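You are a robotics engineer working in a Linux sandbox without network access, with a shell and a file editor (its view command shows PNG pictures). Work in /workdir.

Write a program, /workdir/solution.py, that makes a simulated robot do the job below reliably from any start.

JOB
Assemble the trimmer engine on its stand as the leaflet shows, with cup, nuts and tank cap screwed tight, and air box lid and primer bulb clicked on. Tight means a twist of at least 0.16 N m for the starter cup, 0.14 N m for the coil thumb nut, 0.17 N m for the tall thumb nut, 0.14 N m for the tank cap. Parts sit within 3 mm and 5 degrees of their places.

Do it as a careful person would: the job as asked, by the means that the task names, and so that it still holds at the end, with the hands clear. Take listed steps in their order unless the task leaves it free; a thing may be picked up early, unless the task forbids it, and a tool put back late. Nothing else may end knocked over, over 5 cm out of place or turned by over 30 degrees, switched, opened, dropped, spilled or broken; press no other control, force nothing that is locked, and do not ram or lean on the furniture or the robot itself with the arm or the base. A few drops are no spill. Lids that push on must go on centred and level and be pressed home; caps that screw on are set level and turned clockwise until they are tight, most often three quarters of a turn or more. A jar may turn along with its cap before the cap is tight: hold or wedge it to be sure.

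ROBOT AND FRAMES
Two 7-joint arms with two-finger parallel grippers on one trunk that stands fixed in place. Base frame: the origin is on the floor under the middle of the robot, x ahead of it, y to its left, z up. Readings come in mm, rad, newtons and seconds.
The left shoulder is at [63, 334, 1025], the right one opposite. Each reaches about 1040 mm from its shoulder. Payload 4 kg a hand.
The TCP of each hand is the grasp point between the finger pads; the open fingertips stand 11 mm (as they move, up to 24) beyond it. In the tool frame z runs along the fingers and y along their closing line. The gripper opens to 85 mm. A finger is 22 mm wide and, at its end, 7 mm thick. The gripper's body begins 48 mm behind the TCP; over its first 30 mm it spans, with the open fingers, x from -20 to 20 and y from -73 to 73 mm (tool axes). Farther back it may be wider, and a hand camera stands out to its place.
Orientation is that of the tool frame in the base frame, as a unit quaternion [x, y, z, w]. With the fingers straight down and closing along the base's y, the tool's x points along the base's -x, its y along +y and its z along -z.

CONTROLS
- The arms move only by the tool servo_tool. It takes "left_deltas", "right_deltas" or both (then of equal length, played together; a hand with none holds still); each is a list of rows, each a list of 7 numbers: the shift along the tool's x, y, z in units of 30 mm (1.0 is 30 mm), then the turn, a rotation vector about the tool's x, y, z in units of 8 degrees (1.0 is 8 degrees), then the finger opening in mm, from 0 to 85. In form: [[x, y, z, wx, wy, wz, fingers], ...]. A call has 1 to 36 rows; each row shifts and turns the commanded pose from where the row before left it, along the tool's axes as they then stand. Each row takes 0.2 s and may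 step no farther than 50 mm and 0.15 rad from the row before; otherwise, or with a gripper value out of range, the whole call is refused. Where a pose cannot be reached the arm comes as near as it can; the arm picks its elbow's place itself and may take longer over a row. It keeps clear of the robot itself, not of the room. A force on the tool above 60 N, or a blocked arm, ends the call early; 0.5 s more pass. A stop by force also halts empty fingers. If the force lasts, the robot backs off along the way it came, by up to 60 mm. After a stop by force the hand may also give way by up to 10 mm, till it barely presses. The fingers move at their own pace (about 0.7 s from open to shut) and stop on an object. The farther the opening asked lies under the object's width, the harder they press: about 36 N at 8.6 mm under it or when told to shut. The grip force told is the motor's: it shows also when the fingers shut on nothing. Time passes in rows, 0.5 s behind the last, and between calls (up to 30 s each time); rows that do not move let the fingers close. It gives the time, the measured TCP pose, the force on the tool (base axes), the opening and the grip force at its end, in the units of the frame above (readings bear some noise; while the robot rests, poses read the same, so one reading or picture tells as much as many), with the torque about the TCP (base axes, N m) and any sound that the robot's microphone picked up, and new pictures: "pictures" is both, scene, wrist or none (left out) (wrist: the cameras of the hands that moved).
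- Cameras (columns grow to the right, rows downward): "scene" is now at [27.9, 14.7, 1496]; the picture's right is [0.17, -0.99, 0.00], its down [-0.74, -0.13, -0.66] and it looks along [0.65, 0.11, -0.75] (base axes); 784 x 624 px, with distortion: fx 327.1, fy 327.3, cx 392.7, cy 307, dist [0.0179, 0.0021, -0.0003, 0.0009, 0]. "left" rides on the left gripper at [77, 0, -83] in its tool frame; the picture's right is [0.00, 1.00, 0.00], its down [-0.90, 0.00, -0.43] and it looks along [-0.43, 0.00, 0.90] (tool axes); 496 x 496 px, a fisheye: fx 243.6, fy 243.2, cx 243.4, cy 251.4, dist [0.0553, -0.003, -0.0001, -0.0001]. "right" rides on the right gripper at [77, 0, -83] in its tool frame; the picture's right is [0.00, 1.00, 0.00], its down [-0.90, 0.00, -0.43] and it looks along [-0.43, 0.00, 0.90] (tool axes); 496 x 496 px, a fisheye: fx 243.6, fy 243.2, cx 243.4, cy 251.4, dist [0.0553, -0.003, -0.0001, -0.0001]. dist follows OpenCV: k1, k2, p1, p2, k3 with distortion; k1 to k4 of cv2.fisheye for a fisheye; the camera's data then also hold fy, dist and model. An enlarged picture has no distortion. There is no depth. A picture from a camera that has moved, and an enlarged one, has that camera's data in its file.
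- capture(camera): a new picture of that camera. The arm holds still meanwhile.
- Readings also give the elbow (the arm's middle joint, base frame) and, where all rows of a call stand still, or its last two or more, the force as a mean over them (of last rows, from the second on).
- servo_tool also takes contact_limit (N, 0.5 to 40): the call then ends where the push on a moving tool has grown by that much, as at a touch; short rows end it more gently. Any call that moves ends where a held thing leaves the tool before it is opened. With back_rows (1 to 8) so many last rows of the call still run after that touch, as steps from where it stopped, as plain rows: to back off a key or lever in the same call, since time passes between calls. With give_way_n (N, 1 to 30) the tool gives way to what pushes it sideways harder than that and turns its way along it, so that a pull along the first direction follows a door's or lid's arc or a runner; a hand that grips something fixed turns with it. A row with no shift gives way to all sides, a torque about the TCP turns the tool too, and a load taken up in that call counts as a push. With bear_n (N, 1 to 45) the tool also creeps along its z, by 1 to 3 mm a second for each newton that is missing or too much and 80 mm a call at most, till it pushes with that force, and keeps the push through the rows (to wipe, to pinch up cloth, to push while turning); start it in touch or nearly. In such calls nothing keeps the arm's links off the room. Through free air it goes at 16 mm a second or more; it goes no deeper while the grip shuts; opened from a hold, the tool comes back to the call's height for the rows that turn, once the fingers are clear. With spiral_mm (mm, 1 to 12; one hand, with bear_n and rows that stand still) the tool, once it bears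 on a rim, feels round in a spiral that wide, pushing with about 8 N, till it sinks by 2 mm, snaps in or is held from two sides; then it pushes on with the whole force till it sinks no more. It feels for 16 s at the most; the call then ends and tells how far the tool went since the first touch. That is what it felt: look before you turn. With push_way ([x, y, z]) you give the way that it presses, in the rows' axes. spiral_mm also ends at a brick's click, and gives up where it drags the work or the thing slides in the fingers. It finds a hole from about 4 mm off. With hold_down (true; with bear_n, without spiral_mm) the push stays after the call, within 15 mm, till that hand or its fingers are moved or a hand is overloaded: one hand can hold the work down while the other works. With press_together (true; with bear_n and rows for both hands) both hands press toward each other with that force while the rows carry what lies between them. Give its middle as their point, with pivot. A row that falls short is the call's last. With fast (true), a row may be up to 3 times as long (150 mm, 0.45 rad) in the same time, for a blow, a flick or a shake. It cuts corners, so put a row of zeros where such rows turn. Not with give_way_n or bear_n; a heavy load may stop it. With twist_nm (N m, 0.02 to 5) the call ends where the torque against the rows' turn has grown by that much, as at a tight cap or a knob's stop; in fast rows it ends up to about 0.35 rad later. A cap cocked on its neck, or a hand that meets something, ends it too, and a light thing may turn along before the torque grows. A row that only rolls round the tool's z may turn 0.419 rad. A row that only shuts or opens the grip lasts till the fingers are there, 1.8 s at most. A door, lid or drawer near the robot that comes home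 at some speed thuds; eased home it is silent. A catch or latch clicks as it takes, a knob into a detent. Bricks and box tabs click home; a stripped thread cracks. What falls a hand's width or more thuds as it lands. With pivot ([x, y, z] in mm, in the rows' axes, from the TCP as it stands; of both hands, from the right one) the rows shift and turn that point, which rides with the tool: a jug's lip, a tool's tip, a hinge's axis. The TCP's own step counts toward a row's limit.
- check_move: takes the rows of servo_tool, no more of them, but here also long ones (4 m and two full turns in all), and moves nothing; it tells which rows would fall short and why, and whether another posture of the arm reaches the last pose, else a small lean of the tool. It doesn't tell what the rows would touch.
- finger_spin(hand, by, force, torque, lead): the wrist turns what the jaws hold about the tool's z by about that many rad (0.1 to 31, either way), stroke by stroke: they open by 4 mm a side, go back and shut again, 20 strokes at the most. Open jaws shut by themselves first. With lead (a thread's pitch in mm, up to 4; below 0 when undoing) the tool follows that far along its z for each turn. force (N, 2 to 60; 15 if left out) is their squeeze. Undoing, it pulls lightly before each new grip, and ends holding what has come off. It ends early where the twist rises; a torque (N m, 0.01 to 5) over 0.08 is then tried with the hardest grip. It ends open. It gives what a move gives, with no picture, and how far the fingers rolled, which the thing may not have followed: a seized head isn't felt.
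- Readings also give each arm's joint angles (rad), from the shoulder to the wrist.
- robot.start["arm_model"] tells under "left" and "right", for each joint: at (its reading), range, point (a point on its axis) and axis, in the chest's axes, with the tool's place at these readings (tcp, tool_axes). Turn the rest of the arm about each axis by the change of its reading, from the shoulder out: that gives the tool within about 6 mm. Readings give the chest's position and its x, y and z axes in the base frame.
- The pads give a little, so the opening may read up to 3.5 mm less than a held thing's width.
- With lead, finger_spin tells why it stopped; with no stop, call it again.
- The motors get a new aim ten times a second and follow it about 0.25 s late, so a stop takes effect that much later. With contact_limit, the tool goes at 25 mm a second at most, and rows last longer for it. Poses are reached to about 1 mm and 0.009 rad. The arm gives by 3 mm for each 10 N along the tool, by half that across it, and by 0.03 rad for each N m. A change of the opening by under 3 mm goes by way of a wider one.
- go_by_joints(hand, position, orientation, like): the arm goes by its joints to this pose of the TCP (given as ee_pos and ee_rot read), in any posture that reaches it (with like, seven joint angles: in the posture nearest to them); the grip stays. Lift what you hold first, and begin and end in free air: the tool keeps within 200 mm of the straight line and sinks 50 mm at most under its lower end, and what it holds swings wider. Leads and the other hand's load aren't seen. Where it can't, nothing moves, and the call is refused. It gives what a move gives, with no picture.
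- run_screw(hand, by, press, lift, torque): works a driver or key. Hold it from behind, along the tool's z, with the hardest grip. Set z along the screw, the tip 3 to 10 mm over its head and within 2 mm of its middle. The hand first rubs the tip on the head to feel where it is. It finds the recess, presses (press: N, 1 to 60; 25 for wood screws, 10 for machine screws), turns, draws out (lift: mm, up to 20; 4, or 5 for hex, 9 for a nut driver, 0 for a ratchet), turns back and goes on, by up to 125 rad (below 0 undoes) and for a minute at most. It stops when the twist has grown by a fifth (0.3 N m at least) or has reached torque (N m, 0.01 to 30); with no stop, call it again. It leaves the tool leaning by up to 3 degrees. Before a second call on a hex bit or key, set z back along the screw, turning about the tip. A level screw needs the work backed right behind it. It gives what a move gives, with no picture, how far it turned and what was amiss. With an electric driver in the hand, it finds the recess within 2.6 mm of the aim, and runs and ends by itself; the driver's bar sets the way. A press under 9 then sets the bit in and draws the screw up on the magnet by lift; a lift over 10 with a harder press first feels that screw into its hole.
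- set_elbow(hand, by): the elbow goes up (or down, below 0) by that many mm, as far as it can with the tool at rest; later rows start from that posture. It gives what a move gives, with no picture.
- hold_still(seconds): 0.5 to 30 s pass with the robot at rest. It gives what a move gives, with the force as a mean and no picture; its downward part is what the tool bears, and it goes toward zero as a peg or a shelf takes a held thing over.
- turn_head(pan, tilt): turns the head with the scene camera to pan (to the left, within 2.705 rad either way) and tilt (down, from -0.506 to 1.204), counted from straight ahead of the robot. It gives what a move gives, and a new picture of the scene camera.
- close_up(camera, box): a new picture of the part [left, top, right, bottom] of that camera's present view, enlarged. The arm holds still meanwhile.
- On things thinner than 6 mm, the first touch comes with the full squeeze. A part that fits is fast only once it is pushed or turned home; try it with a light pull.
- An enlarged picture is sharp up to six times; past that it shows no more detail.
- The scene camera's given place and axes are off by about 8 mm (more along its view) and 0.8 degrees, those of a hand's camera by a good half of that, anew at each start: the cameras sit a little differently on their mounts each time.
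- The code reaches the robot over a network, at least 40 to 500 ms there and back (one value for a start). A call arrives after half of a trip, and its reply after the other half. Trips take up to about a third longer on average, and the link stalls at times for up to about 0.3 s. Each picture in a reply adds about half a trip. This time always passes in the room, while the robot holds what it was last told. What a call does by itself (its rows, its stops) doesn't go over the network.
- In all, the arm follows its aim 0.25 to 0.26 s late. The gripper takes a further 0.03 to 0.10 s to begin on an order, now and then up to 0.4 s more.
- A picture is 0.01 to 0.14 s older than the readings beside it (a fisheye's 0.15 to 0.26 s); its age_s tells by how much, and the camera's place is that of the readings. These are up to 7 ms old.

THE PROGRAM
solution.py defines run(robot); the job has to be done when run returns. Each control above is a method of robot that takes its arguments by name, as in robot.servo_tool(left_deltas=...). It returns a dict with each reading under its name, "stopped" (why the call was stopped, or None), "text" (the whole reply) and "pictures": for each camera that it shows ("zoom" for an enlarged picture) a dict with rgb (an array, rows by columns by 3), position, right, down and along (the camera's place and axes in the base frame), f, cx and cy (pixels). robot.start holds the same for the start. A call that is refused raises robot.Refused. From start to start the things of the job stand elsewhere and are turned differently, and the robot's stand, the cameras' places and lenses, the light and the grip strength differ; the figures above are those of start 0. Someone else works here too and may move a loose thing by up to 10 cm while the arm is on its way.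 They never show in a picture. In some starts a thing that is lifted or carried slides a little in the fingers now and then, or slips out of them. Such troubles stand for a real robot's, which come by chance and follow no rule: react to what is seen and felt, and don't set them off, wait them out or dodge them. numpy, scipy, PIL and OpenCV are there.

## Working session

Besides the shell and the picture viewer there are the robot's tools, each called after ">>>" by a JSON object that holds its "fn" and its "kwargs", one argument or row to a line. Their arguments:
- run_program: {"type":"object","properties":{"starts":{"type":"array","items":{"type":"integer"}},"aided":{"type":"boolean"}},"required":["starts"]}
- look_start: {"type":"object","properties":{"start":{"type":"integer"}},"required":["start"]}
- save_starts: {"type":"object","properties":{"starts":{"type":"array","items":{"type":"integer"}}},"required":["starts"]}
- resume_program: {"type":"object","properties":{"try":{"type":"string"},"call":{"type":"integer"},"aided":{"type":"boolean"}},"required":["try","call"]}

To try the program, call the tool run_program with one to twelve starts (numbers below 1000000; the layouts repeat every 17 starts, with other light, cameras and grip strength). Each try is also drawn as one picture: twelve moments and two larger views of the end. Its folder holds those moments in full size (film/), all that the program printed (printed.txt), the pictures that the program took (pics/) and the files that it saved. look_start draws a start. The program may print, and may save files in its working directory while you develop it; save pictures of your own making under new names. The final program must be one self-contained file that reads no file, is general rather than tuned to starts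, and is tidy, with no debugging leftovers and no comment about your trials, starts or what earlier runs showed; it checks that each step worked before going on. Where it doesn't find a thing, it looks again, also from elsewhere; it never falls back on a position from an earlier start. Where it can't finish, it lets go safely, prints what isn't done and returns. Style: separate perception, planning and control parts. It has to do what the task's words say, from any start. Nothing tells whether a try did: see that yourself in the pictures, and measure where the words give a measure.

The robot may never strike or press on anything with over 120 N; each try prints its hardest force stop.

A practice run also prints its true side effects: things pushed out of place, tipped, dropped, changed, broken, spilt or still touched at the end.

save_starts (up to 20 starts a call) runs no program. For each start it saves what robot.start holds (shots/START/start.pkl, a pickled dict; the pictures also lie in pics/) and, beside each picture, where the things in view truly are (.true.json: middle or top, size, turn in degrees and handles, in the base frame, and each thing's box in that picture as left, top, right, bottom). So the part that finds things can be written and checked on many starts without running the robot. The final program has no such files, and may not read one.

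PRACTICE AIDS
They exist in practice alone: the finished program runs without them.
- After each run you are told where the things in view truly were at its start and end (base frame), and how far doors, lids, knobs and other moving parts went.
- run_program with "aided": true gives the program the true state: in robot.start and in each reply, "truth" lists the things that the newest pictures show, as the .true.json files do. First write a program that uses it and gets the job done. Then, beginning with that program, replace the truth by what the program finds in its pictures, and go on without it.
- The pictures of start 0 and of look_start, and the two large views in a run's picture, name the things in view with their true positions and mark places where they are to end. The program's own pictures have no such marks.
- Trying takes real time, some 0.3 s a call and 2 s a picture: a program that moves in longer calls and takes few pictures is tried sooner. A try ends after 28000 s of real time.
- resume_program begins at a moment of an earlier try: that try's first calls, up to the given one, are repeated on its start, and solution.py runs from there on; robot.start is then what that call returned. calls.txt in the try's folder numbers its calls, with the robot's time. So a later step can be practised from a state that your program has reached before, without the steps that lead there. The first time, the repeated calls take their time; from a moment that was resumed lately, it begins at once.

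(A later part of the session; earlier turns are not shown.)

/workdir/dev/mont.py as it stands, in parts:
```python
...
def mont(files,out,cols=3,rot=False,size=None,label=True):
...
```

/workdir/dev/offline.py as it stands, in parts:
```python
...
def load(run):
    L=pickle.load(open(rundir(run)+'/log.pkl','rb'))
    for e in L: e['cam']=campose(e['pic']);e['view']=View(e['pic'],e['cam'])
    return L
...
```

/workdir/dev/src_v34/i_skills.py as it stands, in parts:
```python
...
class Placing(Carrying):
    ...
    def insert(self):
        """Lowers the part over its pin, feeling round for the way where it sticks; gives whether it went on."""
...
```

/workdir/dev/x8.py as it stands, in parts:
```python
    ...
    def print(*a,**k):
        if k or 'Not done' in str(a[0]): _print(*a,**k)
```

>>> {"fn": "run_program", "kwargs": {
  "starts": [55,56,57,58,59]
}}

```text
start 55: the program ran to its end; ended at 1842 s after 782 calls; force stops 0; side effects: none; picture: runs/035_start55/film.png
truly, at the start (base frame, mm): finned flywheel middle [586.0, 338.0, 754.0], turned -85.0 degrees; coil spacer middle [617.0, 71.0, 745.0], turned -74.0 degrees; coil spacer middle [569.0, 130.0, 745.0], turned -73.0 degrees; ignition coil middle [589.0, -105.0, 749.0], turned -94.0 degrees; fan cover middle [755.0, 346.0, 771.0], turned -66.0 degrees; pull starter middle [857.0, -134.0, 756.0], turned -73.0 degrees; pleated filter middle [664.0, -113.0, 749.0], turned -78.0 degrees; tank mount middle [617.0, 425.0, 749.0], turned -98.0 degrees; tank mount middle [534.0, 536.0, 749.0], turned -78.0 degrees; fuel tank middle [829.0, 519.0, 773.0], turned -114.0 degrees; starter cup middle [578.0, 210.0, 748.0], turned -97.0 degrees; coil thumb nut middle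 [619.0, 143.0, 751.0], turned -112.0 degrees; coil thumb nut middle [559.0, 22.0, 751.0], turned -104.0 degrees; tall thumb nut middle [670.0, -258.0, 752.0], turned -112.0 degrees; tall thumb nut middle [782.0, -270.0, 752.0], turned -110.0 degrees; air box lid middle [650.0, -192.0, 750.0], turned -102.0 degrees
truly, at the end (base frame, mm): finned flywheel middle [695.0, 100.0, 817.0], turned -104.0 degrees; coil spacer middle [757.0, 75.0, 805.0], turned -82.0 degrees; coil spacer middle [756.0, 126.0, 805.0], turned -3.0 degrees; ignition coil middle [757.0, 100.0, 819.0], turned -90.0 degrees; fan cover middle [716.0, 100.0, 831.0], turned -90.0 degrees; pull starter middle [682.0, 100.0, 869.0], turned -90.0 degrees; pleated filter middle [761.0, -16.0, 795.0], turned -90.0 degrees; tank mount middle [769.0, 222.0, 769.0], turned -134.0 degrees; tank mount middle [661.0, 222.0, 769.0], turned -135.0 degrees; fuel tank middle [715.0, 222.0, 801.0], turned -91.0 degrees; starter cup middle [695.0, 100.0, 840.0], turned -78.0 degrees; coil thumb nut middle [757.0, 74.0, 829.0], turned -116.0 degrees; coil thumb nut middle [757.0, 126.0, 829.0], turned -91.0 degrees; tall thumb nut middle [695.0, 36.0, 871.0], turned -65.0 degrees; tall thumb nut middle [695.0, 164.0, 871.0], turned -98.0 degrees; air box lid middle [761.0, -16.0, 799.0], turned -90.0 degrees
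flywheel: the left arm did not get there (stopped in row 9 (left hand): the held thing left the tool; the commanded pose is now the measured one)
starter cup: tightened to 0.26 N m or more
ignition coil: it is not where it was
coil thumb nut: tightened to 0.22 N m or more
coil thumb nut: tightened to 0.22 N m or more
tank cap: tightened to 0.22 N m or more
tall thumb nut: tightened to 0.27 N m or more
tall thumb nut: tightened to 0.27 N m or more
The engine is assembled.

start 56: the program ran to its end; ended at 1796 s after 707 calls; force stops 0; side effects: none; picture: runs/035_start56/film.png
truly, at the start (base frame, mm): finned flywheel middle [573.0, 345.0, 754.0], turned -94.0 degrees; coil spacer middle [600.0, 258.0, 745.0], turned -56.0 degrees; coil spacer middle [607.0, -9.0, 745.0], turned -97.0 degrees; ignition coil middle [579.0, -98.0, 749.0], turned -85.0 degrees; fan cover middle [747.0, 350.0, 771.0], turned -93.0 degrees; pull starter middle [861.0, -146.0, 756.0], turned -89.0 degrees; pleated filter middle [730.0, -94.0, 749.0], turned -85.0 degrees; tank mount middle [539.0, 429.0, 749.0], turned -111.0 degrees; tank mount middle [624.0, 557.0, 749.0], turned -96.0 degrees; fuel tank middle [745.0, 496.0, 773.0], turned -77.0 degrees; starter cup middle [538.0, 250.0, 748.0], turned -88.0 degrees; coil thumb nut middle [612.0, 116.0, 751.0], turned -115.0 degrees; coil thumb nut middle [522.0, 118.0, 751.0], turned -74.0 degrees; tall thumb nut middle [764.0, -228.0, 752.0], turned -84.0 degrees; tall thumb nut middle [919.0, -284.0, 752.0], turned -115.0 degrees; air box lid middle [636.0, -203.0, 750.0], turned -102.0 degrees
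truly, at the end (base frame, mm): finned flywheel middle [695.0, 101.0, 817.0], turned -114.0 degrees; coil spacer middle [758.0, 74.0, 805.0], turned -96.0 degrees; ignition coil middle [757.0, 100.0, 819.0], turned -89.0 degrees; fan cover middle [715.0, 100.0, 831.0], turned -90.0 degrees; pull starter middle [682.0, 100.0, 869.0], turned -90.0 degrees; pleated filter middle [761.0, -16.0, 795.0], turned -90.0 degrees; tank mount middle [661.0, 222.0, 769.0], turned -133.0 degrees; tank mount middle [769.0, 222.0, 769.0], turned -135.0 degrees; fuel tank middle [715.0, 222.0, 801.0], turned -91.0 degrees; starter cup middle [695.0, 100.0, 840.0], turned -68.0 degrees; coil thumb nut middle [757.0, 74.0, 829.0], turned -118.0 degrees; coil thumb nut middle [757.0, 126.0, 829.0], turned -77.0 degrees; tall thumb nut middle [695.0, 36.0, 871.0], turned -39.0 degrees; tall thumb nut middle [695.0, 164.0, 871.0], turned -84.0 degrees; air box lid middle [761.0, -16.0, 799.0], turned -90.0 degrees; primer bulb middle [691.0, -16.0, 796.0], turned -54.0 degrees
starter cup: tightened to 0.26 N m or more
coil thumb nut: tightened to 0.22 N m or more
coil thumb nut: tightened to 0.22 N m or more
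tank cap: tightened to 0.22 N m or more
tall thumb nut: tightened to 0.27 N m or more
tall thumb nut: tightened to 0.27 N m or more
The engine is assembled.

start 57: the program ran to its end; ended at 1697 s after 713 calls; force stops 0; side effects: none; picture: runs/035_start57/film.png
truly, at the start (base frame, mm): finned flywheel middle [579.0, 346.0, 754.0], turned -107.0 degrees; coil spacer middle [610.0, 48.0, 745.0], turned -114.0 degrees; coil spacer middle [546.0, 91.0, 745.0], turned -78.0 degrees; ignition coil middle [571.0, -88.0, 749.0], turned -102.0 degrees; fan cover middle [766.0, 357.0, 771.0], turned -72.0 degrees; pull starter middle [820.0, -161.0, 756.0], turned -74.0 degrees; pleated filter middle [703.0, -88.0, 749.0], turned -89.0 degrees; tank mount middle [640.0, 432.0, 749.0], turned -84.0 degrees; tank mount middle [526.0, 478.0, 749.0], turned -86.0 degrees; fuel tank middle [862.0, 539.0, 773.0], turned -115.0 degrees; starter cup middle [569.0, 231.0, 748.0], turned -93.0 degrees; coil thumb nut middle [549.0, 28.0, 751.0], turned -93.0 degrees; coil thumb nut middle [599.0, -8.0, 751.0], turned -95.0 degrees; tall thumb nut middle [709.0, -270.0, 752.0], turned -99.0 degrees; tall thumb nut middle [776.0, -294.0, 752.0], turned -91.0 degrees; air box lid middle [636.0, -254.0, 750.0], turned -85.0 degrees
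truly, at the end (base frame, mm): finned flywheel middle [695.0, 100.0, 817.0], turned -126.0 degrees; coil spacer middle [757.0, 74.0, 805.0], turned -124.0 degrees; coil spacer middle [757.0, 126.0, 805.0], turned -69.0 degrees; ignition coil middle [757.0, 100.0, 819.0], turned -90.0 degrees; fan cover middle [716.0, 100.0, 831.0], turned -90.0 degrees; pull starter middle [681.0, 100.0, 869.0], turned -90.0 degrees; pleated filter middle [761.0, -16.0, 795.0], turned -90.0 degrees; tank mount middle [769.0, 222.0, 769.0], turned -91.0 degrees; tank mount middle [661.0, 222.0, 769.0], turned -127.0 degrees; fuel tank middle [716.0, 222.0, 801.0], turned -91.0 degrees; starter cup middle [695.0, 100.0, 840.0], turned -76.0 degrees; coil thumb nut middle [757.0, 74.0, 829.0], turned -92.0 degrees; coil thumb nut middle [757.0, 126.0, 829.0], turned -89.0 degrees; tall thumb nut middle [695.0, 36.0, 871.0], turned -54.0 degrees; tall thumb nut middle [695.0, 164.0, 871.0], turned -69.0 degrees; air box lid middle [761.0, -16.0, 799.0], turned -90.0 degrees
starter cup: tightened to 0.26 N m or more
coil thumb nut: tightened to 0.22 N m or more
coil thumb nut: tightened to 0.22 N m or more
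tank cap: tightened to 0.22 N m or more
tall thumb nut: tightened to 0.27 N m or more
tall thumb nut: tightened to 0.27 N m or more
The engine is assembled.

start 58: the program ran to its end; ended at 1749 s after 747 calls; force stops 0; side effects: none; picture: runs/035_start58/film.png
truly, at the start (base frame, mm): finned flywheel middle [601.0, 343.0, 754.0], turned -124.0 degrees; coil spacer middle [618.0, 59.0, 745.0], turned -56.0 degrees; coil spacer middle [573.0, 70.0, 745.0], turned -61.0 degrees; ignition coil middle [561.0, -79.0, 749.0], turned -66.0 degrees; fan cover middle [765.0, 340.0, 771.0], turned -94.0 degrees; pull starter middle [870.0, -149.0, 756.0], turned -82.0 degrees; pleated filter middle [651.0, -156.0, 749.0], turned -116.0 degrees; tank mount middle [612.0, 481.0, 749.0], turned -73.0 degrees; tank mount middle [545.0, 476.0, 749.0], turned -87.0 degrees; fuel tank middle [899.0, 517.0, 773.0], turned -62.0 degrees; starter cup middle [531.0, 234.0, 748.0], turned -80.0 degrees; coil thumb nut middle [547.0, 32.0, 751.0], turned -89.0 degrees; coil thumb nut middle [520.0, 115.0, 751.0], turned -75.0 degrees; tall thumb nut middle [758.0, -213.0, 752.0], turned -97.0 degrees; tall thumb nut middle [696.0, -336.0, 752.0], turned -115.0 degrees; air box lid middle [684.0, -239.0, 750.0], turned -96.0 degrees
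truly, at the end (base frame, mm): finned flywheel middle [695.0, 100.0, 817.0], turned -143.0 degrees; coil spacer middle [757.0, 74.0, 805.0], turned -69.0 degrees; coil spacer middle [757.0, 126.0, 805.0], turned -44.0 degrees; ignition coil middle [757.0, 101.0, 819.0], turned -90.0 degrees; fan cover middle [716.0, 100.0, 831.0], turned -90.0 degrees; pull starter middle [682.0, 99.0, 869.0], turned -90.0 degrees; pleated filter middle [761.0, -16.0, 795.0], turned -90.0 degrees; tank mount middle [661.0, 222.0, 769.0], turned -90.0 degrees; tank mount middle [769.0, 222.0, 769.0], turned -135.0 degrees; fuel tank middle [715.0, 223.0, 801.0], turned -91.0 degrees; starter cup middle [695.0, 100.0, 840.0], turned -66.0 degrees; coil thumb nut middle [757.0, 74.0, 829.0], turned -88.0 degrees; coil thumb nut middle [757.0, 126.0, 829.0], turned -69.0 degrees; tall thumb nut middle [695.0, 36.0, 871.0], turned -48.0 degrees; tall thumb nut middle [695.0, 164.0, 871.0], turned -89.0 degrees; air box lid middle [761.0, -16.0, 800.0], turned -90.0 degrees
starter cup: it sits oddly in the fingers
starter cup: it is not where it was
starter cup: tightened to 0.26 N m or more
coil thumb nut: tightened to 0.22 N m or more
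coil thumb nut: tightened to 0.22 N m or more
tank cap: tightened to 0.22 N m or more
tall thumb nut: tightened to 0.27 N m or more
tall thumb nut: tightened to 0.27 N m or more
The engine is assembled.

start 59: the program ran to its end; ended at 3339 s after 1156 calls; force stops 0; side effects: none; picture: runs/035_start59/film.png
truly, at the start (base frame, mm): finned flywheel middle [570.0, 332.0, 754.0], turned -77.0 degrees; coil spacer middle [598.0, 167.0, 745.0], turned -82.0 degrees; coil spacer middle [558.0, -1.0, 745.0], turned -104.0 degrees; ignition coil middle [541.0, -115.0, 749.0], turned -70.0 degrees; fan cover middle [737.0, 358.0, 771.0], turned -97.0 degrees; pull starter middle [790.0, -174.0, 756.0], turned -86.0 degrees; pleated filter middle [683.0, -164.0, 749.0], turned -79.0 degrees; tank mount middle [572.0, 428.0, 749.0], turned -97.0 degrees; tank mount middle [642.0, 569.0, 749.0], turned -59.0 degrees; fuel tank middle [758.0, 510.0, 773.0], turned -116.0 degrees; starter cup middle [552.0, 228.0, 748.0], turned -78.0 degrees; coil thumb nut middle [609.0, -82.0, 751.0], turned -74.0 degrees; coil thumb nut middle [552.0, 42.0, 751.0], turned -65.0 degrees; tall thumb nut middle [744.0, -306.0, 752.0], turned -111.0 degrees; tall thumb nut middle [809.0, -333.0, 752.0], turned -98.0 degrees; air box lid middle [628.0, -246.0, 750.0], turned -118.0 degrees
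truly, at the end (base frame, mm): finned flywheel middle [695.0, 100.0, 817.0], turned -95.0 degrees; coil spacer middle [757.0, 126.0, 805.0], turned -63.0 degrees; coil spacer middle [756.0, 74.0, 805.0], turned -89.0 degrees; ignition coil middle [757.0, 100.0, 819.0], turned -90.0 degrees; fan cover middle [737.0, 358.0, 771.0], turned -97.0 degrees; pull starter middle [790.0, -174.0, 756.0], turned -86.0 degrees; pleated filter middle [772.0, -27.0, 803.0], turned -75.0 degrees; tank mount middle [572.0, 428.0, 749.0], turned -97.0 degrees; tank mount middle [642.0, 569.0, 749.0], turned -59.0 degrees; fuel tank middle [758.0, 510.0, 773.0], turned -116.0 degrees; starter cup middle [695.0, 100.0, 840.0], turned -60.0 degrees; coil thumb nut middle [757.0, 126.0, 829.0], turned -55.0 degrees; coil thumb nut middle [757.0, 74.0, 829.0], turned -56.0 degrees; tall thumb nut middle [744.0, -306.0, 752.0], turned -111.0 degrees; tall thumb nut middle [809.0, -333.0, 752.0], turned -98.0 degrees; air box lid middle [635.0, -231.0, 750.0], turned -104.0 degrees
starter cup: tightened to 0.26 N m or more
ignition coil: it is not where it was
coil thumb nut: tightened to 0.22 N m or more
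coil thumb nut: tightened to 0.22 N m or more
air box lid: it sits oddly in the fingers
air box lid: it is not where it was
air box lid: it is not where it was
air box lid: it is not where it was
air box lid: it is not where it was
air box lid: it is not where it was
Stopped: the air box lid does not go into its place
Not done: air box lid, tank mount, tank mount, fuel tank, tank cap, fan cover, pull starter, tall thumb nut, tall thumb nut
```

View /workdir/runs/035_start59/film.png

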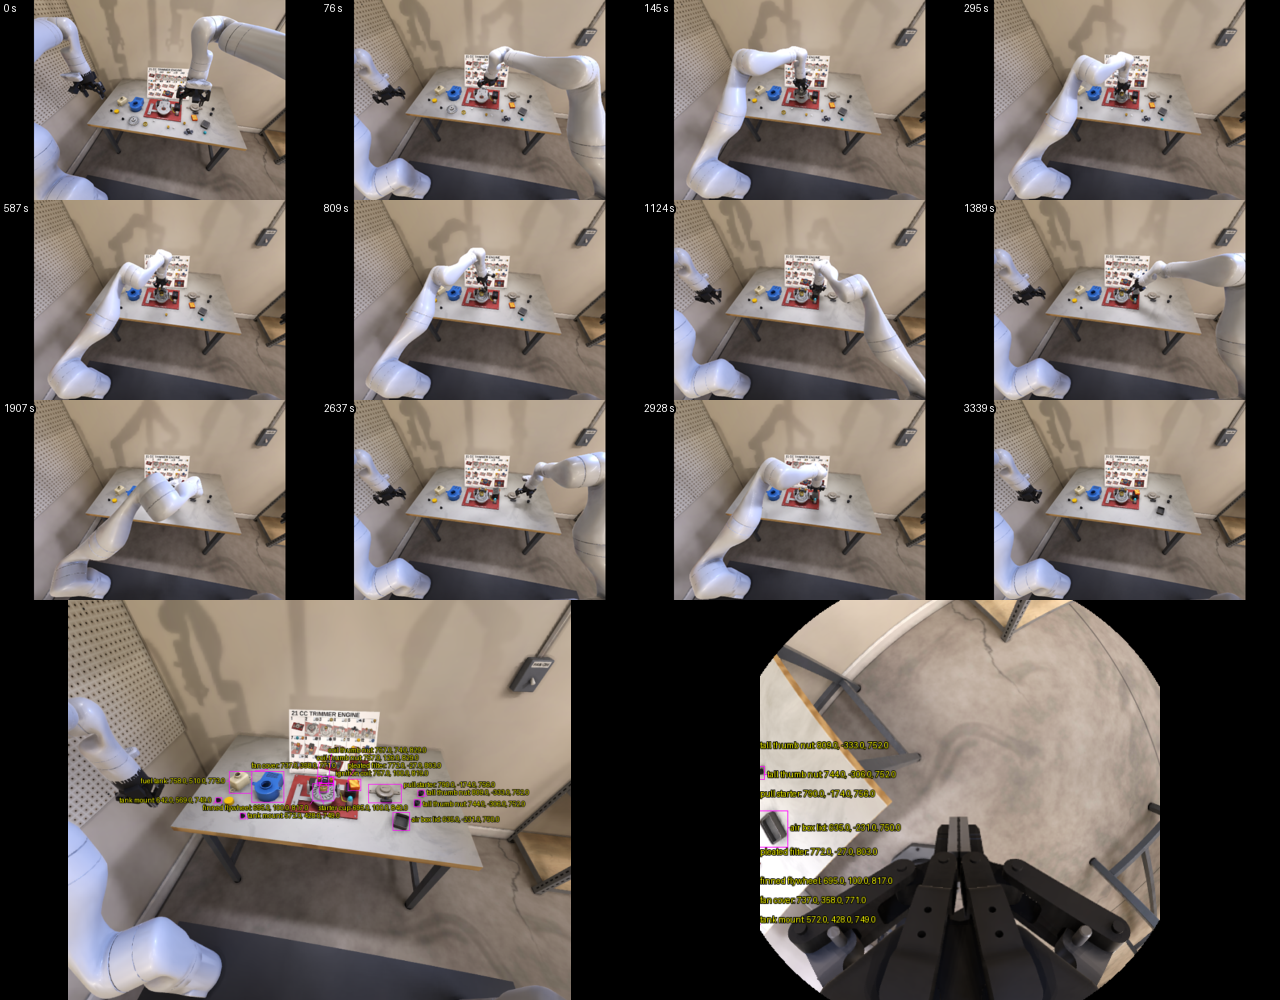

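```bash
cd /workdir/runs/035_start59; ls; ls pics | wc -l; head -5 calls.txt; cat /workdir/dev/replay.py; cat /workdir/dev/pics.py
```

```text
calls.txt
film
film.png
pics
printed.txt
solution.py
750
1 8.7 s go_by_joints
2 16.9 s go_by_joints
3 18.3 s turn_head
4 18.8 s close_up
5 20.5 s turn_head
"""replay.py RUN SOLUTION : feeds a run's recorded replies to a program; prints memory and where its calls differ."""
import sys,re,glob,json,pickle,os,ast,resource,time
import numpy as np
from PIL import Image
run='/workdir/runs/'+sys.argv[1]; start=re.search(r'start(\d+)',run).group(1)
calls=re.split(r'^#\d+ ',open(run+'/calls.log').read(),flags=re.M)[1:]
pics=[p for p in sorted(glob.glob(run+'/pics/*.png'),key=lambda p:int(os.path.basename(p).split('_')[0])) if '/000_' not in p]
class End(BaseException): pass
class Robot:
    class Refused(Exception): pass
    start=pickle.load(open(f'/workdir/shots/{start}/start.pkl','rb')); n=0; peak=0
    def __getattr__(self,name):
        def call(**k):
            if Robot.n>=len(calls): raise End('all replayed')
            head,text=calls[Robot.n].split('\n',1); Robot.n+=1
            if head.split()[0]!=name: raise End('differs at %d: %s / %s'%(Robot.n,name,head))
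            r={'text':text,'stopped':None,'pictures':{}}
            for l in text.split('\n'):
                a,_,b=l.partition(': ')
                try: r[a]=ast.literal_eval(b)
                except Exception: pass
                if l.startswith('stopped'): r['stopped']=l
            if name in('close_up','turn_head'):
                p=pics.pop(0); d=json.load(open(p[:-3]+'json')); d['rgb']=np.array(Image.open(p).convert('RGB')); r['pictures'][p.split('_')[-1][:-4]]=d
            if rss()[1]>Robot.peak+15: Robot.peak=rss()[1]; print(Robot.n,name,'rss',rss(),flush=True)
            return r
        return call
d=f'/tmp/replay_start{start}'; os.system(f'rm -rf {d}'); os.makedirs(d); src=open(sys.argv[2]).read(); os.chdir(d)
import types; m=types.ModuleType('sol'); sys.modules['sol']=m; exec(compile(src,'sol','exec'),m.__dict__); t0=time.process_time()
try: m.run(Robot())
except End as e: print(e)
print('end',Robot.n,rss(),'cpu',round(time.process_time()-t0))
from survey import *
import re
def zooms(run,cam='scene'):
    """call number -> picture dict, for close-ups of a camera"""
    d=glob.glob(f'/workdir/runs/{run}')[0]
    files=sorted(glob.glob(d+'/pics/*_zoom.png'),key=lambda f:int(f.split('/')[-1].split('_')[0]))
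    calls=re.findall(r"^#(\d+) close_up {'camera': '(\w+)'",open(d+'/calls.log').read(),re.M)
    return {int(n):f for (n,c),f in zip(calls,files) if c==cam}
def load(f,corr=np.eye(4)):
    p=json.load(open(f[:-4]+'.json')); p['rgb']=cv2.imread(f)[...,::-1].copy()
    return S.View(p,S.camera_pose(p)@corr)
def head_corr(run):
    z=zooms(run); v=load(z[7]); return S.calibrate_head(v,S.find_stand(load(z[6])),TRUE_STAND)
```

```bash
cd /workdir/runs/035_start59; ls pics | head -8; cat pics/010_zoom.json; echo; cat > /workdir/dev/plist.py <<'E'
"""plist.py RUN : lists a run's pictures with call number, time, camera place and where it aims"""
import sys,glob,json,os,numpy as np
run='/workdir/runs/'+sys.argv[1]
calls=[l.split() for l in open(run+'/calls.txt')]
pc=[c for c in calls if c[3] in('close_up','turn_head')]
pics=[p for p in sorted(glob.glob(run+'/pics/*.png'),key=lambda p:int(os.path.basename(p).split('_')[0])) if '/000_' not in p]
a,b=int(sys.argv[2]),int(sys.argv[3])
for c,p in zip(pc,pics):
    n=int(os.path.basename(p).split('_')[0])
    if a<=n<=b:
        d=json.load(open(p[:-3]+'json')); e=np.array(d['position']); u=np.array(d['along']); t=e+u*(770-e[2])/u[2]
        print(n,'call',c[0],c[1],'head' if e[2]>1400 else e.round().astype(int),t[:2].round().astype(int))
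E
python3 /workdir/dev/plist.py 035_start59 75 150 | grep -v head
```

```text
000_left.json
000_left.png
000_right.json
000_right.png
000_scene.json
000_scene.png
005_scene.json
005_scene.png

76 call 59 137.9 [635 331 886] [597 330]
78 call 61 143.6 [756  76 995] [690  99]
87 call 68 157.2 [758  78 982] [695  99]
94 call 74 170.1 [617 216 900] [577 224]
99 call 78 175.7 [615 216 859] [586 221]
101 call 80 178.3 [614 216 869] [583 222]
104 call 82 183.7 [760  99 977] [694  99]
113 call 90 204.1 [747  59 998] [689 106]cat: pics/010_zoom.json: No such file or directory
```

```bash
cd /workdir/dev; cat mz.py; cat mont.py
```

```text
import sys; sys.path.insert(0,'/workdir/dev')
from pics import *
# mz.py run:call ... : montage of the close-ups taken by those calls (nearest at or before)
ims=[]
for a in sys.argv[1:]:
    run,c=a.split(':'); z={}
    for cam in ('scene','left','right'): z.update(zooms(run,cam))
    k=max(n for n in z if n<=int(c)); im=cv2.resize(cv2.imread(z[k]),(420,420)); cv2.putText(im,f'{run}:{k}',(4,16),0,0.5,(0,0,255),1); ims.append(im)
while len(ims)%3: ims.append(np.zeros_like(ims[0]))
cv2.imwrite('/workdir/dev/m.png',np.vstack([np.hstack(ims[i:i+3]) for i in range(0,len(ims),3)]))
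import sys,cv2,numpy as np
def mont(files,out,cols=3,rot=False,size=None,label=True):
    ims=[]
    for f in files:
        im=cv2.imread(f) if isinstance(f,str) else f
        if rot: im=cv2.rotate(im,cv2.ROTATE_180)
        if size:
            k=size/max(im.shape[:2]); im=cv2.resize(im,None,fx=k,fy=k,interpolation=cv2.INTER_AREA if k<1 else cv2.INTER_CUBIC)
        if label and isinstance(f,str): cv2.putText(im,f.split('/')[-1][:3],(3,16),0,0.55,(0,0,255),2)
        ims.append(im)
    H=max(i.shape[0] for i in ims);W=max(i.shape[1] for i in ims)
    rows=(len(ims)+cols-1)//cols
    M=np.zeros((rows*H,cols*W,3),np.uint8)
    for k,im in enumerate(ims): M[k//cols*H:k//cols*H+im.shape[0],k%cols*W:k%cols*W+im.shape[1]]=im
    cv2.imwrite(out,M)
if __name__=='__main__':
    import glob,argparse
    a=argparse.ArgumentParser();a.add_argument('run');a.add_argument('ids',nargs='+');a.add_argument('-c',type=int,default=3);a.add_argument('-r',action='store_true');a.add_argument('-s',type=int);a.add_argument('-o',default='/workdir/dev/m.png')
    a=a.parse_args()
    d=glob.glob(f'/workdir/runs/{int(a.run):03d}_*')[0]
    fs=[]
    for i in a.ids:
        lo,hi=(i.split('-')+[i])[:2]
        for k in range(int(lo),int(hi)+1): fs+=sorted(glob.glob(f'{d}/pics/{k:03d}_*.png'))
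    mont(fs,a.o,a.c,a.r,a.s)
```

```bash
python3 /workdir/dev/plist.py 035_start59 440 720 | grep -v head
```

```text
446 call 394 1055.0 [816 -17 963] [772 -16]
453 call 400 1068.8 [ 672 -269  909] [ 652 -258]
457 call 404 1074.7 [ 672 -270  870] [ 658 -263]
459 call 406 1077.2 [ 673 -270  880] [ 657 -262]
461 call 408 1082.8 [811 -16 945] [782 -16]
471 call 417 1129.4 [816 -26 961] [786 -26]
477 call 423 1145.0 [ 762  -18 1030] [741 -30]
479 call 425 1148.3 [ 744 -126 1001] [ 724 -135]
481 call 427 1152.0 [ 667   46 1004] [647  36]
483 call 429 1166.7 [ 733  -23 1070] [706 -34]
485 call 431 1170.1 [ 715 -134 1046] [ 691 -146]
487 call 433 1173.8 [ 639   40 1047] [615  28]
490 call 435 1188.1 [808 -17 964] [774 -15]
494 call 439 1193.8 [816 -23 927] [791 -22]
496 call 441 1196.6 [816 -24 943] [788 -23]
498 call 443 1199.4 [808 -15 947] [780 -15]
506 call 451 1243.2 [810 -18 941] [786 -17]
517 call 461 1267.5 [ 762  -16 1032] [740 -27]
519 call 463 1270.8 [ 744 -126 1002] [ 724 -135]
521 call 465 1274.6 [ 667   46 1001] [647  37]
523 call 467 1288.4 [ 732  -20 1075] [705 -32]
525 call 469 1291.8 [ 720 -128 1047] [ 695 -141]
527 call 471 1295.5 [ 641   43 1050] [616  33]
532 call 475 1320.3 [ 705  102 1060] [699 105]
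537 call 480 1330.6 [ 702  202 1028] [726 119]
541 call 484 1338.1 [ 690  112 1014] [708 105]
547 call 490 1350.5 [ 640   36 1025] [708  86]
552 call 495 1366.0 [ 714   90 1058] [707  84]
557 call 500 1375.5 [ 636  142 1026] [715 111]
561 call 504 1383.1 [ 694   77 1012] [710  88]
568 call 510 1395.2 [ 723   -8 1027] [726  78]
572 call 514 1403.7 [810 -78 978] [809 -78]
574 call 516 1407.0 [ 785 -183  942] [ 783 -183]
576 call 518 1410.8 [ 728   -6 1014] [725  -6]
578 call 520 1424.8 [ 802 -115  982] [ 783 -120]
580 call 522 1428.2 [ 774 -219  956] [ 757 -224]
583 call 525 1433.2 [720 -39 954] [703 -44]
585 call 527 1446.1 [777 -81 980] [758 -88]
587 call 529 1449.5 [ 752 -190  950] [ 735 -196]
589 call 531 1453.2 [689 -13 949] [673 -18]
593 call 534 1466.3 [806 -18 975] [786 -18]
600 call 541 1484.2 [ 763  -16 1028] [742 -27]
602 call 543 1487.5 [ 744 -126 1004] [ 723 -136]
604 call 545 1491.2 [ 669   45 1001] [649  35]
606 call 547 1503.2 [ 732  -19 1075] [705 -30]
608 call 549 1506.5 [ 717 -130 1047] [ 692 -142]
610 call 551 1510.2 [ 643   42 1047] [618  29]
614 call 555 1532.4 [ 707  104 1064] [698 106]
621 call 561 1544.6 [ 702  201 1028] [726 119]
625 call 565 1552.1 [ 690  114 1013] [709 107]
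631 call 571 1565.0 [ 639   36 1025] [709  85]
636 call 576 1580.3 [ 709   87 1062] [703  82]
642 call 582 1591.8 [ 636  144 1025] [714 112]
646 call 586 1599.3 [ 694   79 1014] [710  89]
652 call 592 1611.4 [ 721   -6 1028] [726  80]
655 call 595 1618.5 [809 -77 978] [807 -79]
657 call 597 1621.9 [ 785 -184  942] [ 782 -184]
660 call 599 1625.6 [ 722   -7 1013] [721  -7]
663 call 602 1640.0 [ 804 -114  983] [ 785 -120]
665 call 604 1643.3 [ 774 -219  957] [ 757 -224]
667 call 606 1647.0 [724 -39 954] [707 -44]
669 call 608 1659.9 [775 -84 978] [756 -90]
671 call 610 1663.5 [ 749 -189  949] [ 733 -194]
673 call 612 1667.2 [690 -15 950] [673 -20]
675 call 614 1679.9 [807 -26 986] [806 -27]
677 call 616 1683.2 [ 791 -133  950] [ 789 -134]
679 call 618 1687.0 [719  39 987] [717  38]
681 call 620 1698.6 [800 -49 986] [782 -55]
683 call 622 1701.9 [ 783 -157  956] [ 767 -164]
685 call 624 1705.7 [715  20 958] [698  13]
688 call 626 1719.6 [ 744  -27 1090] [741 -28]
690 call 628 1723.0 [ 728 -161 1052] [ 726 -163]
692 call 630 1726.9 [ 636   48 1050] [634  47]
695 call 633 1769.0 [ 798   42 1020] [776  49]
697 call 635 1772.4 [ 704  -24 1012] [683 -16]
699 call 637 1776.1 [776 148 992] [755 156]
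702 call 640 1792.0 [ 694  -62 1005] [673 -72]
704 call 642 1795.5 [ 678 -175  977] [ 660 -183]
706 call 644 1799.2 [606  -2 978] [587 -10]
710 call 647 1812.5 [805 -18 974] [785 -18]
717 call 654 1830.3 [ 761  -14 1030] [740 -26]
719 call 656 1833.6 [ 744 -128 1002] [ 724 -136]
```

```bash
cd /workdir/dev; python3 mont.py 35 1 -o /dev/null 2>/dev/null; python3 - <<'E'
import sys; sys.path.insert(0,'/workdir/dev')
from mont import mont
d='/workdir/runs/035_start59/pics/'
mont([d+'%03d_zoom.png'%k for k in (446,453,457,459,461,471,477,479,481,490,494,496,498,506,517,519)],'/workdir/dev/m.png',4,False,360)
E
sed -n 388,462p /workdir/runs/035_start59/calls.txt | tr '\n' ';'
```

```text
388 1023.4 s servo_tool;389 1025.3 s servo_tool;390 1042.7 s servo_tool;391 1050.3 s servo_tool;392 1051.9 s servo_tool;393 1054.6 s servo_tool;394 1055.0 s close_up;395 1061.4 s servo_tool;396 1061.7 s close_up;397 1062.2 s close_up;398 1062.7 s close_up;399 1068.5 s servo_tool;400 1068.8 s close_up;401 1070.7 s servo_tool;402 1072.5 s servo_tool;403 1074.3 s servo_tool;404 1074.7 s close_up;405 1076.9 s servo_tool;406 1077.2 s close_up;407 1082.5 s servo_tool;408 1082.8 s close_up;409 1084.7 s servo_tool;410 1086.3 s servo_tool;411 1087.9 s servo_tool;412 1090.0 s servo_tool;413 1107.4 s servo_tool;414 1124.4 s servo_tool;415 1126.5 s servo_tool;416 1129.1 s servo_tool;417 1129.4 s close_up;418 1135.9 s servo_tool;419 1136.2 s close_up;420 1136.7 s close_up;421 1137.2 s close_up;422 1144.7 s servo_tool;423 1145.0 s close_up;424 1148.0 s servo_tool;425 1148.3 s close_up;426 1151.7 s servo_tool;427 1152.0 s close_up;428 1166.4 s servo_tool;429 1166.7 s close_up;430 1169.8 s servo_tool;431 1170.1 s close_up;432 1173.5 s servo_tool;433 1173.8 s close_up;434 1187.8 s servo_tool;435 1188.1 s close_up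;436 1190.0 s servo_tool;437 1191.8 s servo_tool;438 1193.4 s servo_tool;439 1193.8 s close_up;440 1196.3 s servo_tool;441 1196.6 s close_up;442 1199.1 s servo_tool;443 1199.4 s close_up;444 1201.2 s servo_tool;445 1202.8 s servo_tool;446 1204.5 s servo_tool;447 1206.2 s servo_tool;448 1223.8 s servo_tool;449 1240.9 s servo_tool;450 1242.9 s servo_tool;451 1243.2 s close_up;452 1245.9 s servo_tool;453 1247.7 s servo_tool;454 1249.5 s servo_tool;455 1252.2 s servo_tool;456 1258.3 s servo_tool;457 1258.6 s close_up;458 1259.0 s close_up;459 1259.5 s close_up;460 1267.0 s servo_tool;461 1267.5 s close_up;462 1270.5 s servo_tool;
```

View /workdir/dev/m.png

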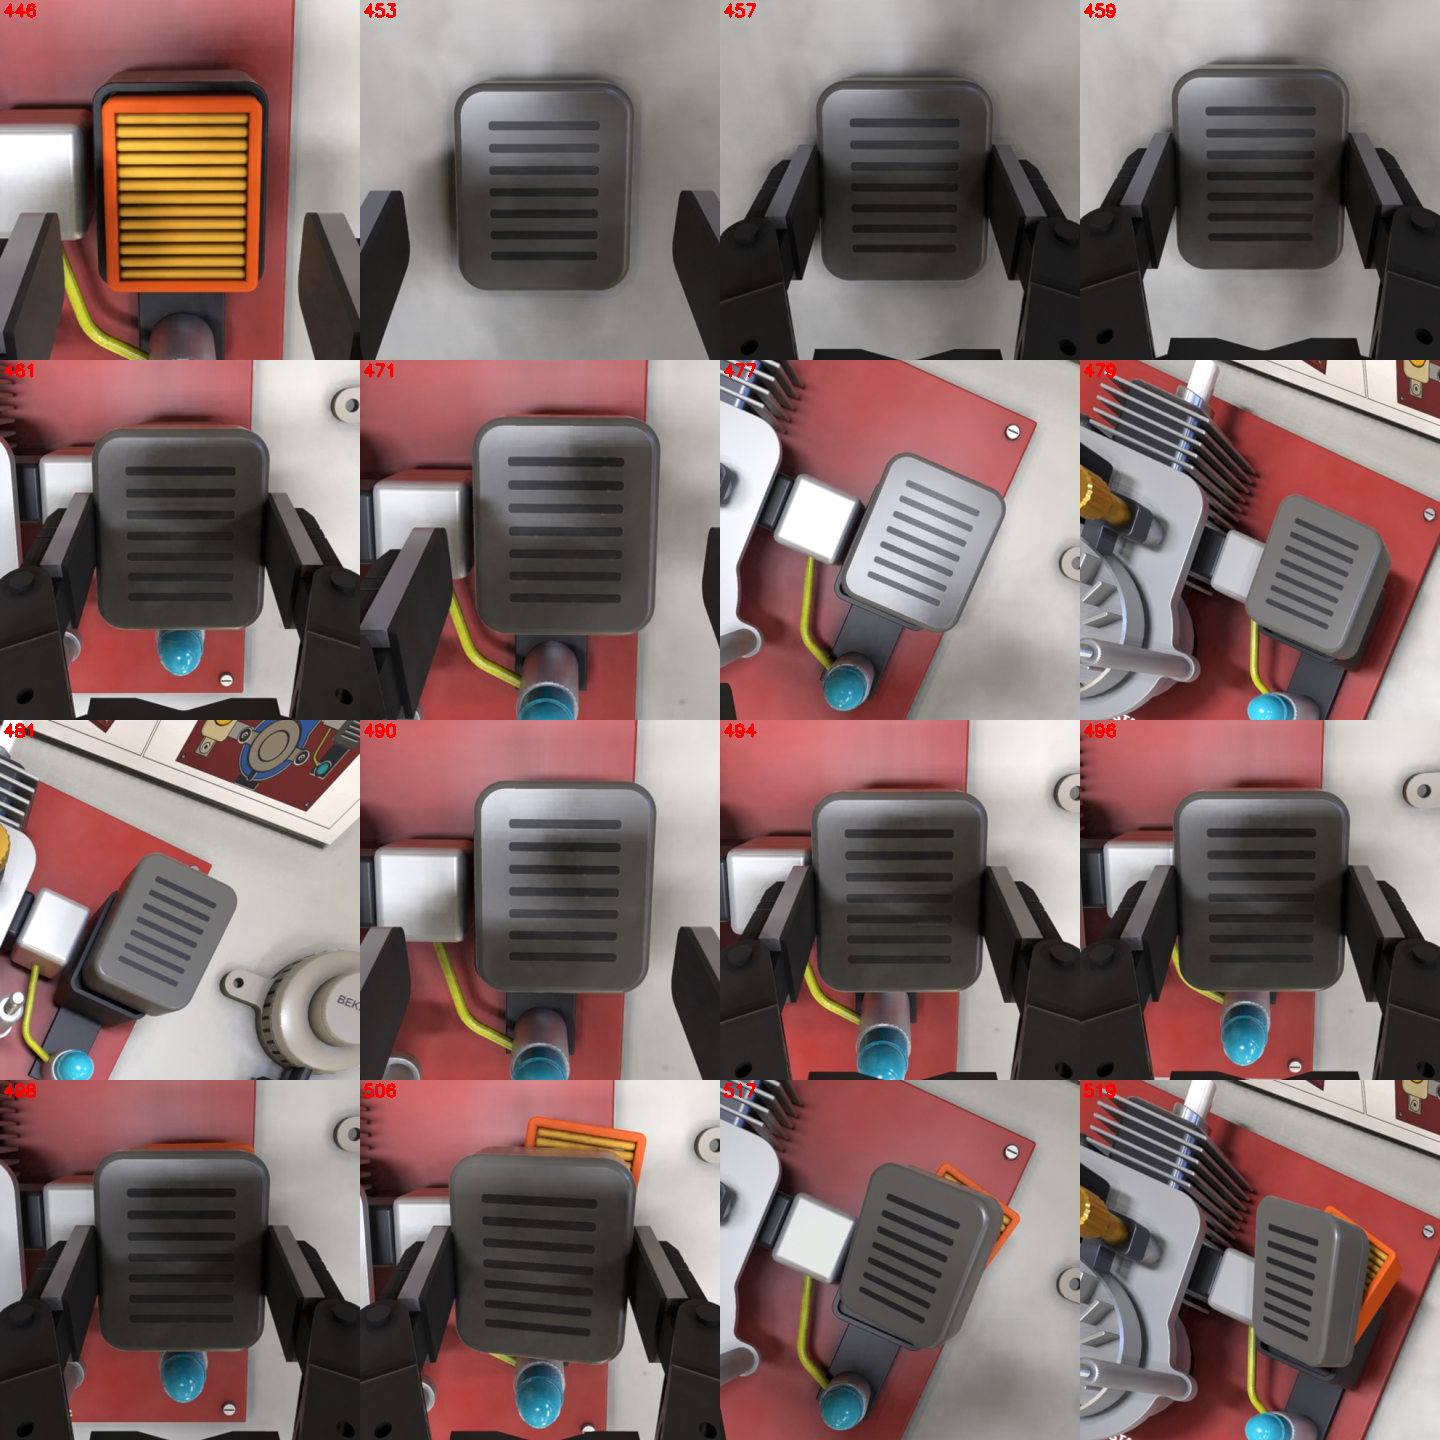

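```bash
cd /workdir/dev; python3 plist.py 035_start59 415 446 | grep -v head; sed -n 374,394p /workdir/runs/035_start59/calls.txt | tr '\n' ';'; for s in 55 56 57 58; do echo; echo $s; python3 plist.py 035_start$s 400 560 | grep -v head | awk '$0 ~ /\[7[678][0-9] +-[0-9]+\]$/'; done
```

```text
422 call 371 992.0 [741  26 949] [699 -11]
429 call 377 1006.1 [ 732 -154  912] [ 709 -159]
433 call 381 1011.5 [ 731 -156  876] [ 714 -160]
435 call 383 1013.9 [ 731 -156  884] [ 713 -160]
437 call 385 1018.3 [808 -18 942] [780 -18]
446 call 394 1055.0 [816 -17 963] [772 -16]
374 999.0 s close_up;375 999.4 s close_up;376 1005.7 s servo_tool;377 1006.1 s close_up;378 1007.9 s servo_tool;379 1009.5 s servo_tool;380 1011.2 s servo_tool;381 1011.5 s close_up;382 1013.6 s servo_tool;383 1013.9 s close_up;384 1018.0 s servo_tool;385 1018.3 s close_up;386 1020.1 s servo_tool;387 1021.8 s servo_tool;388 1023.4 s servo_tool;389 1025.3 s servo_tool;390 1042.7 s servo_tool;391 1050.3 s servo_tool;392 1051.9 s servo_tool;393 1054.6 s servo_tool;394 1055.0 s close_up;
55
472 call 421 962.7 [806 -13 938] [779 -14]
478 call 427 977.0 [804 -16 966] [774 -16]
492 call 441 1000.0 [808 -16 944] [779 -17]
499 call 447 1014.9 [810 -16 963] [773 -15]

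56
425 call 373 946.7 [798 -16 945] [781 -15]
431 call 379 956.9 [799 -15 967] [779 -15]
445 call 393 984.0 [806 -16 943] [777 -15]
453 call 400 1001.4 [802 -16 963] [774 -15]

57
427 call 375 886.4 [803 -17 944] [774 -17]
433 call 380 894.3 [809 -16 963] [777 -16]
447 call 394 918.7 [807 -17 946] [778 -17]
453 call 400 927.8 [808 -14 960] [777 -15]
463 call 409 943.5 [807 -17 952] [776 -18]

58
464 call 411 943.9 [808 -16 941] [780 -15]
469 call 416 951.5 [807 -14 961] [776 -14]
484 call 430 975.0 [807 -18 948] [778 -18]
490 call 436 983.8 [806 -15 963] [775 -15]
```

```bash
cd /workdir/dev; python3 - <<'E'
import sys; sys.path.insert(0,'/workdir/dev')
from mont import mont
d='/workdir/runs/035_start%d/pics/%03d_zoom.png'
mont([d%k for k in ((59,429),(59,433),(59,435),(59,437),(59,446),(55,478),(56,431),(57,433),(58,469))],'/workdir/dev/m.png',3,False,480)
E
for a in "55 421,427" "55 441,447" "56 373,379" "56 393,400" "57 375,380" "58 411,416"; do set -- $a; sed -n $2p /workdir/runs/035_start$1/calls.txt | awk '{printf "%s %s; ",$1,$2}'; echo; done
```

```text
421 962.7; 422 964.1; 423 965.8; 424 973.2; 425 974.6; 426 977.0; 427 977.0; 
441 1000.0; 442 1001.4; 443 1003.1; 444 1011.0; 445 1012.4; 446 1014.8; 447 1014.9; 
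373 946.7; 374 948.5; 375 950.0; 376 952.0; 377 954.0; 378 956.6; 379 956.9; 
393 984.0; 394 985.8; 395 987.4; 396 989.6; 397 996.9; 398 998.5; 399 1001.1; 400 1001.4; 
375 886.4; 376 888.0; 377 889.8; 378 891.7; 379 894.1; 380 894.3; 
411 943.9; 412 945.4; 413 947.2; 414 949.0; 415 951.4; 416 951.5; 
```

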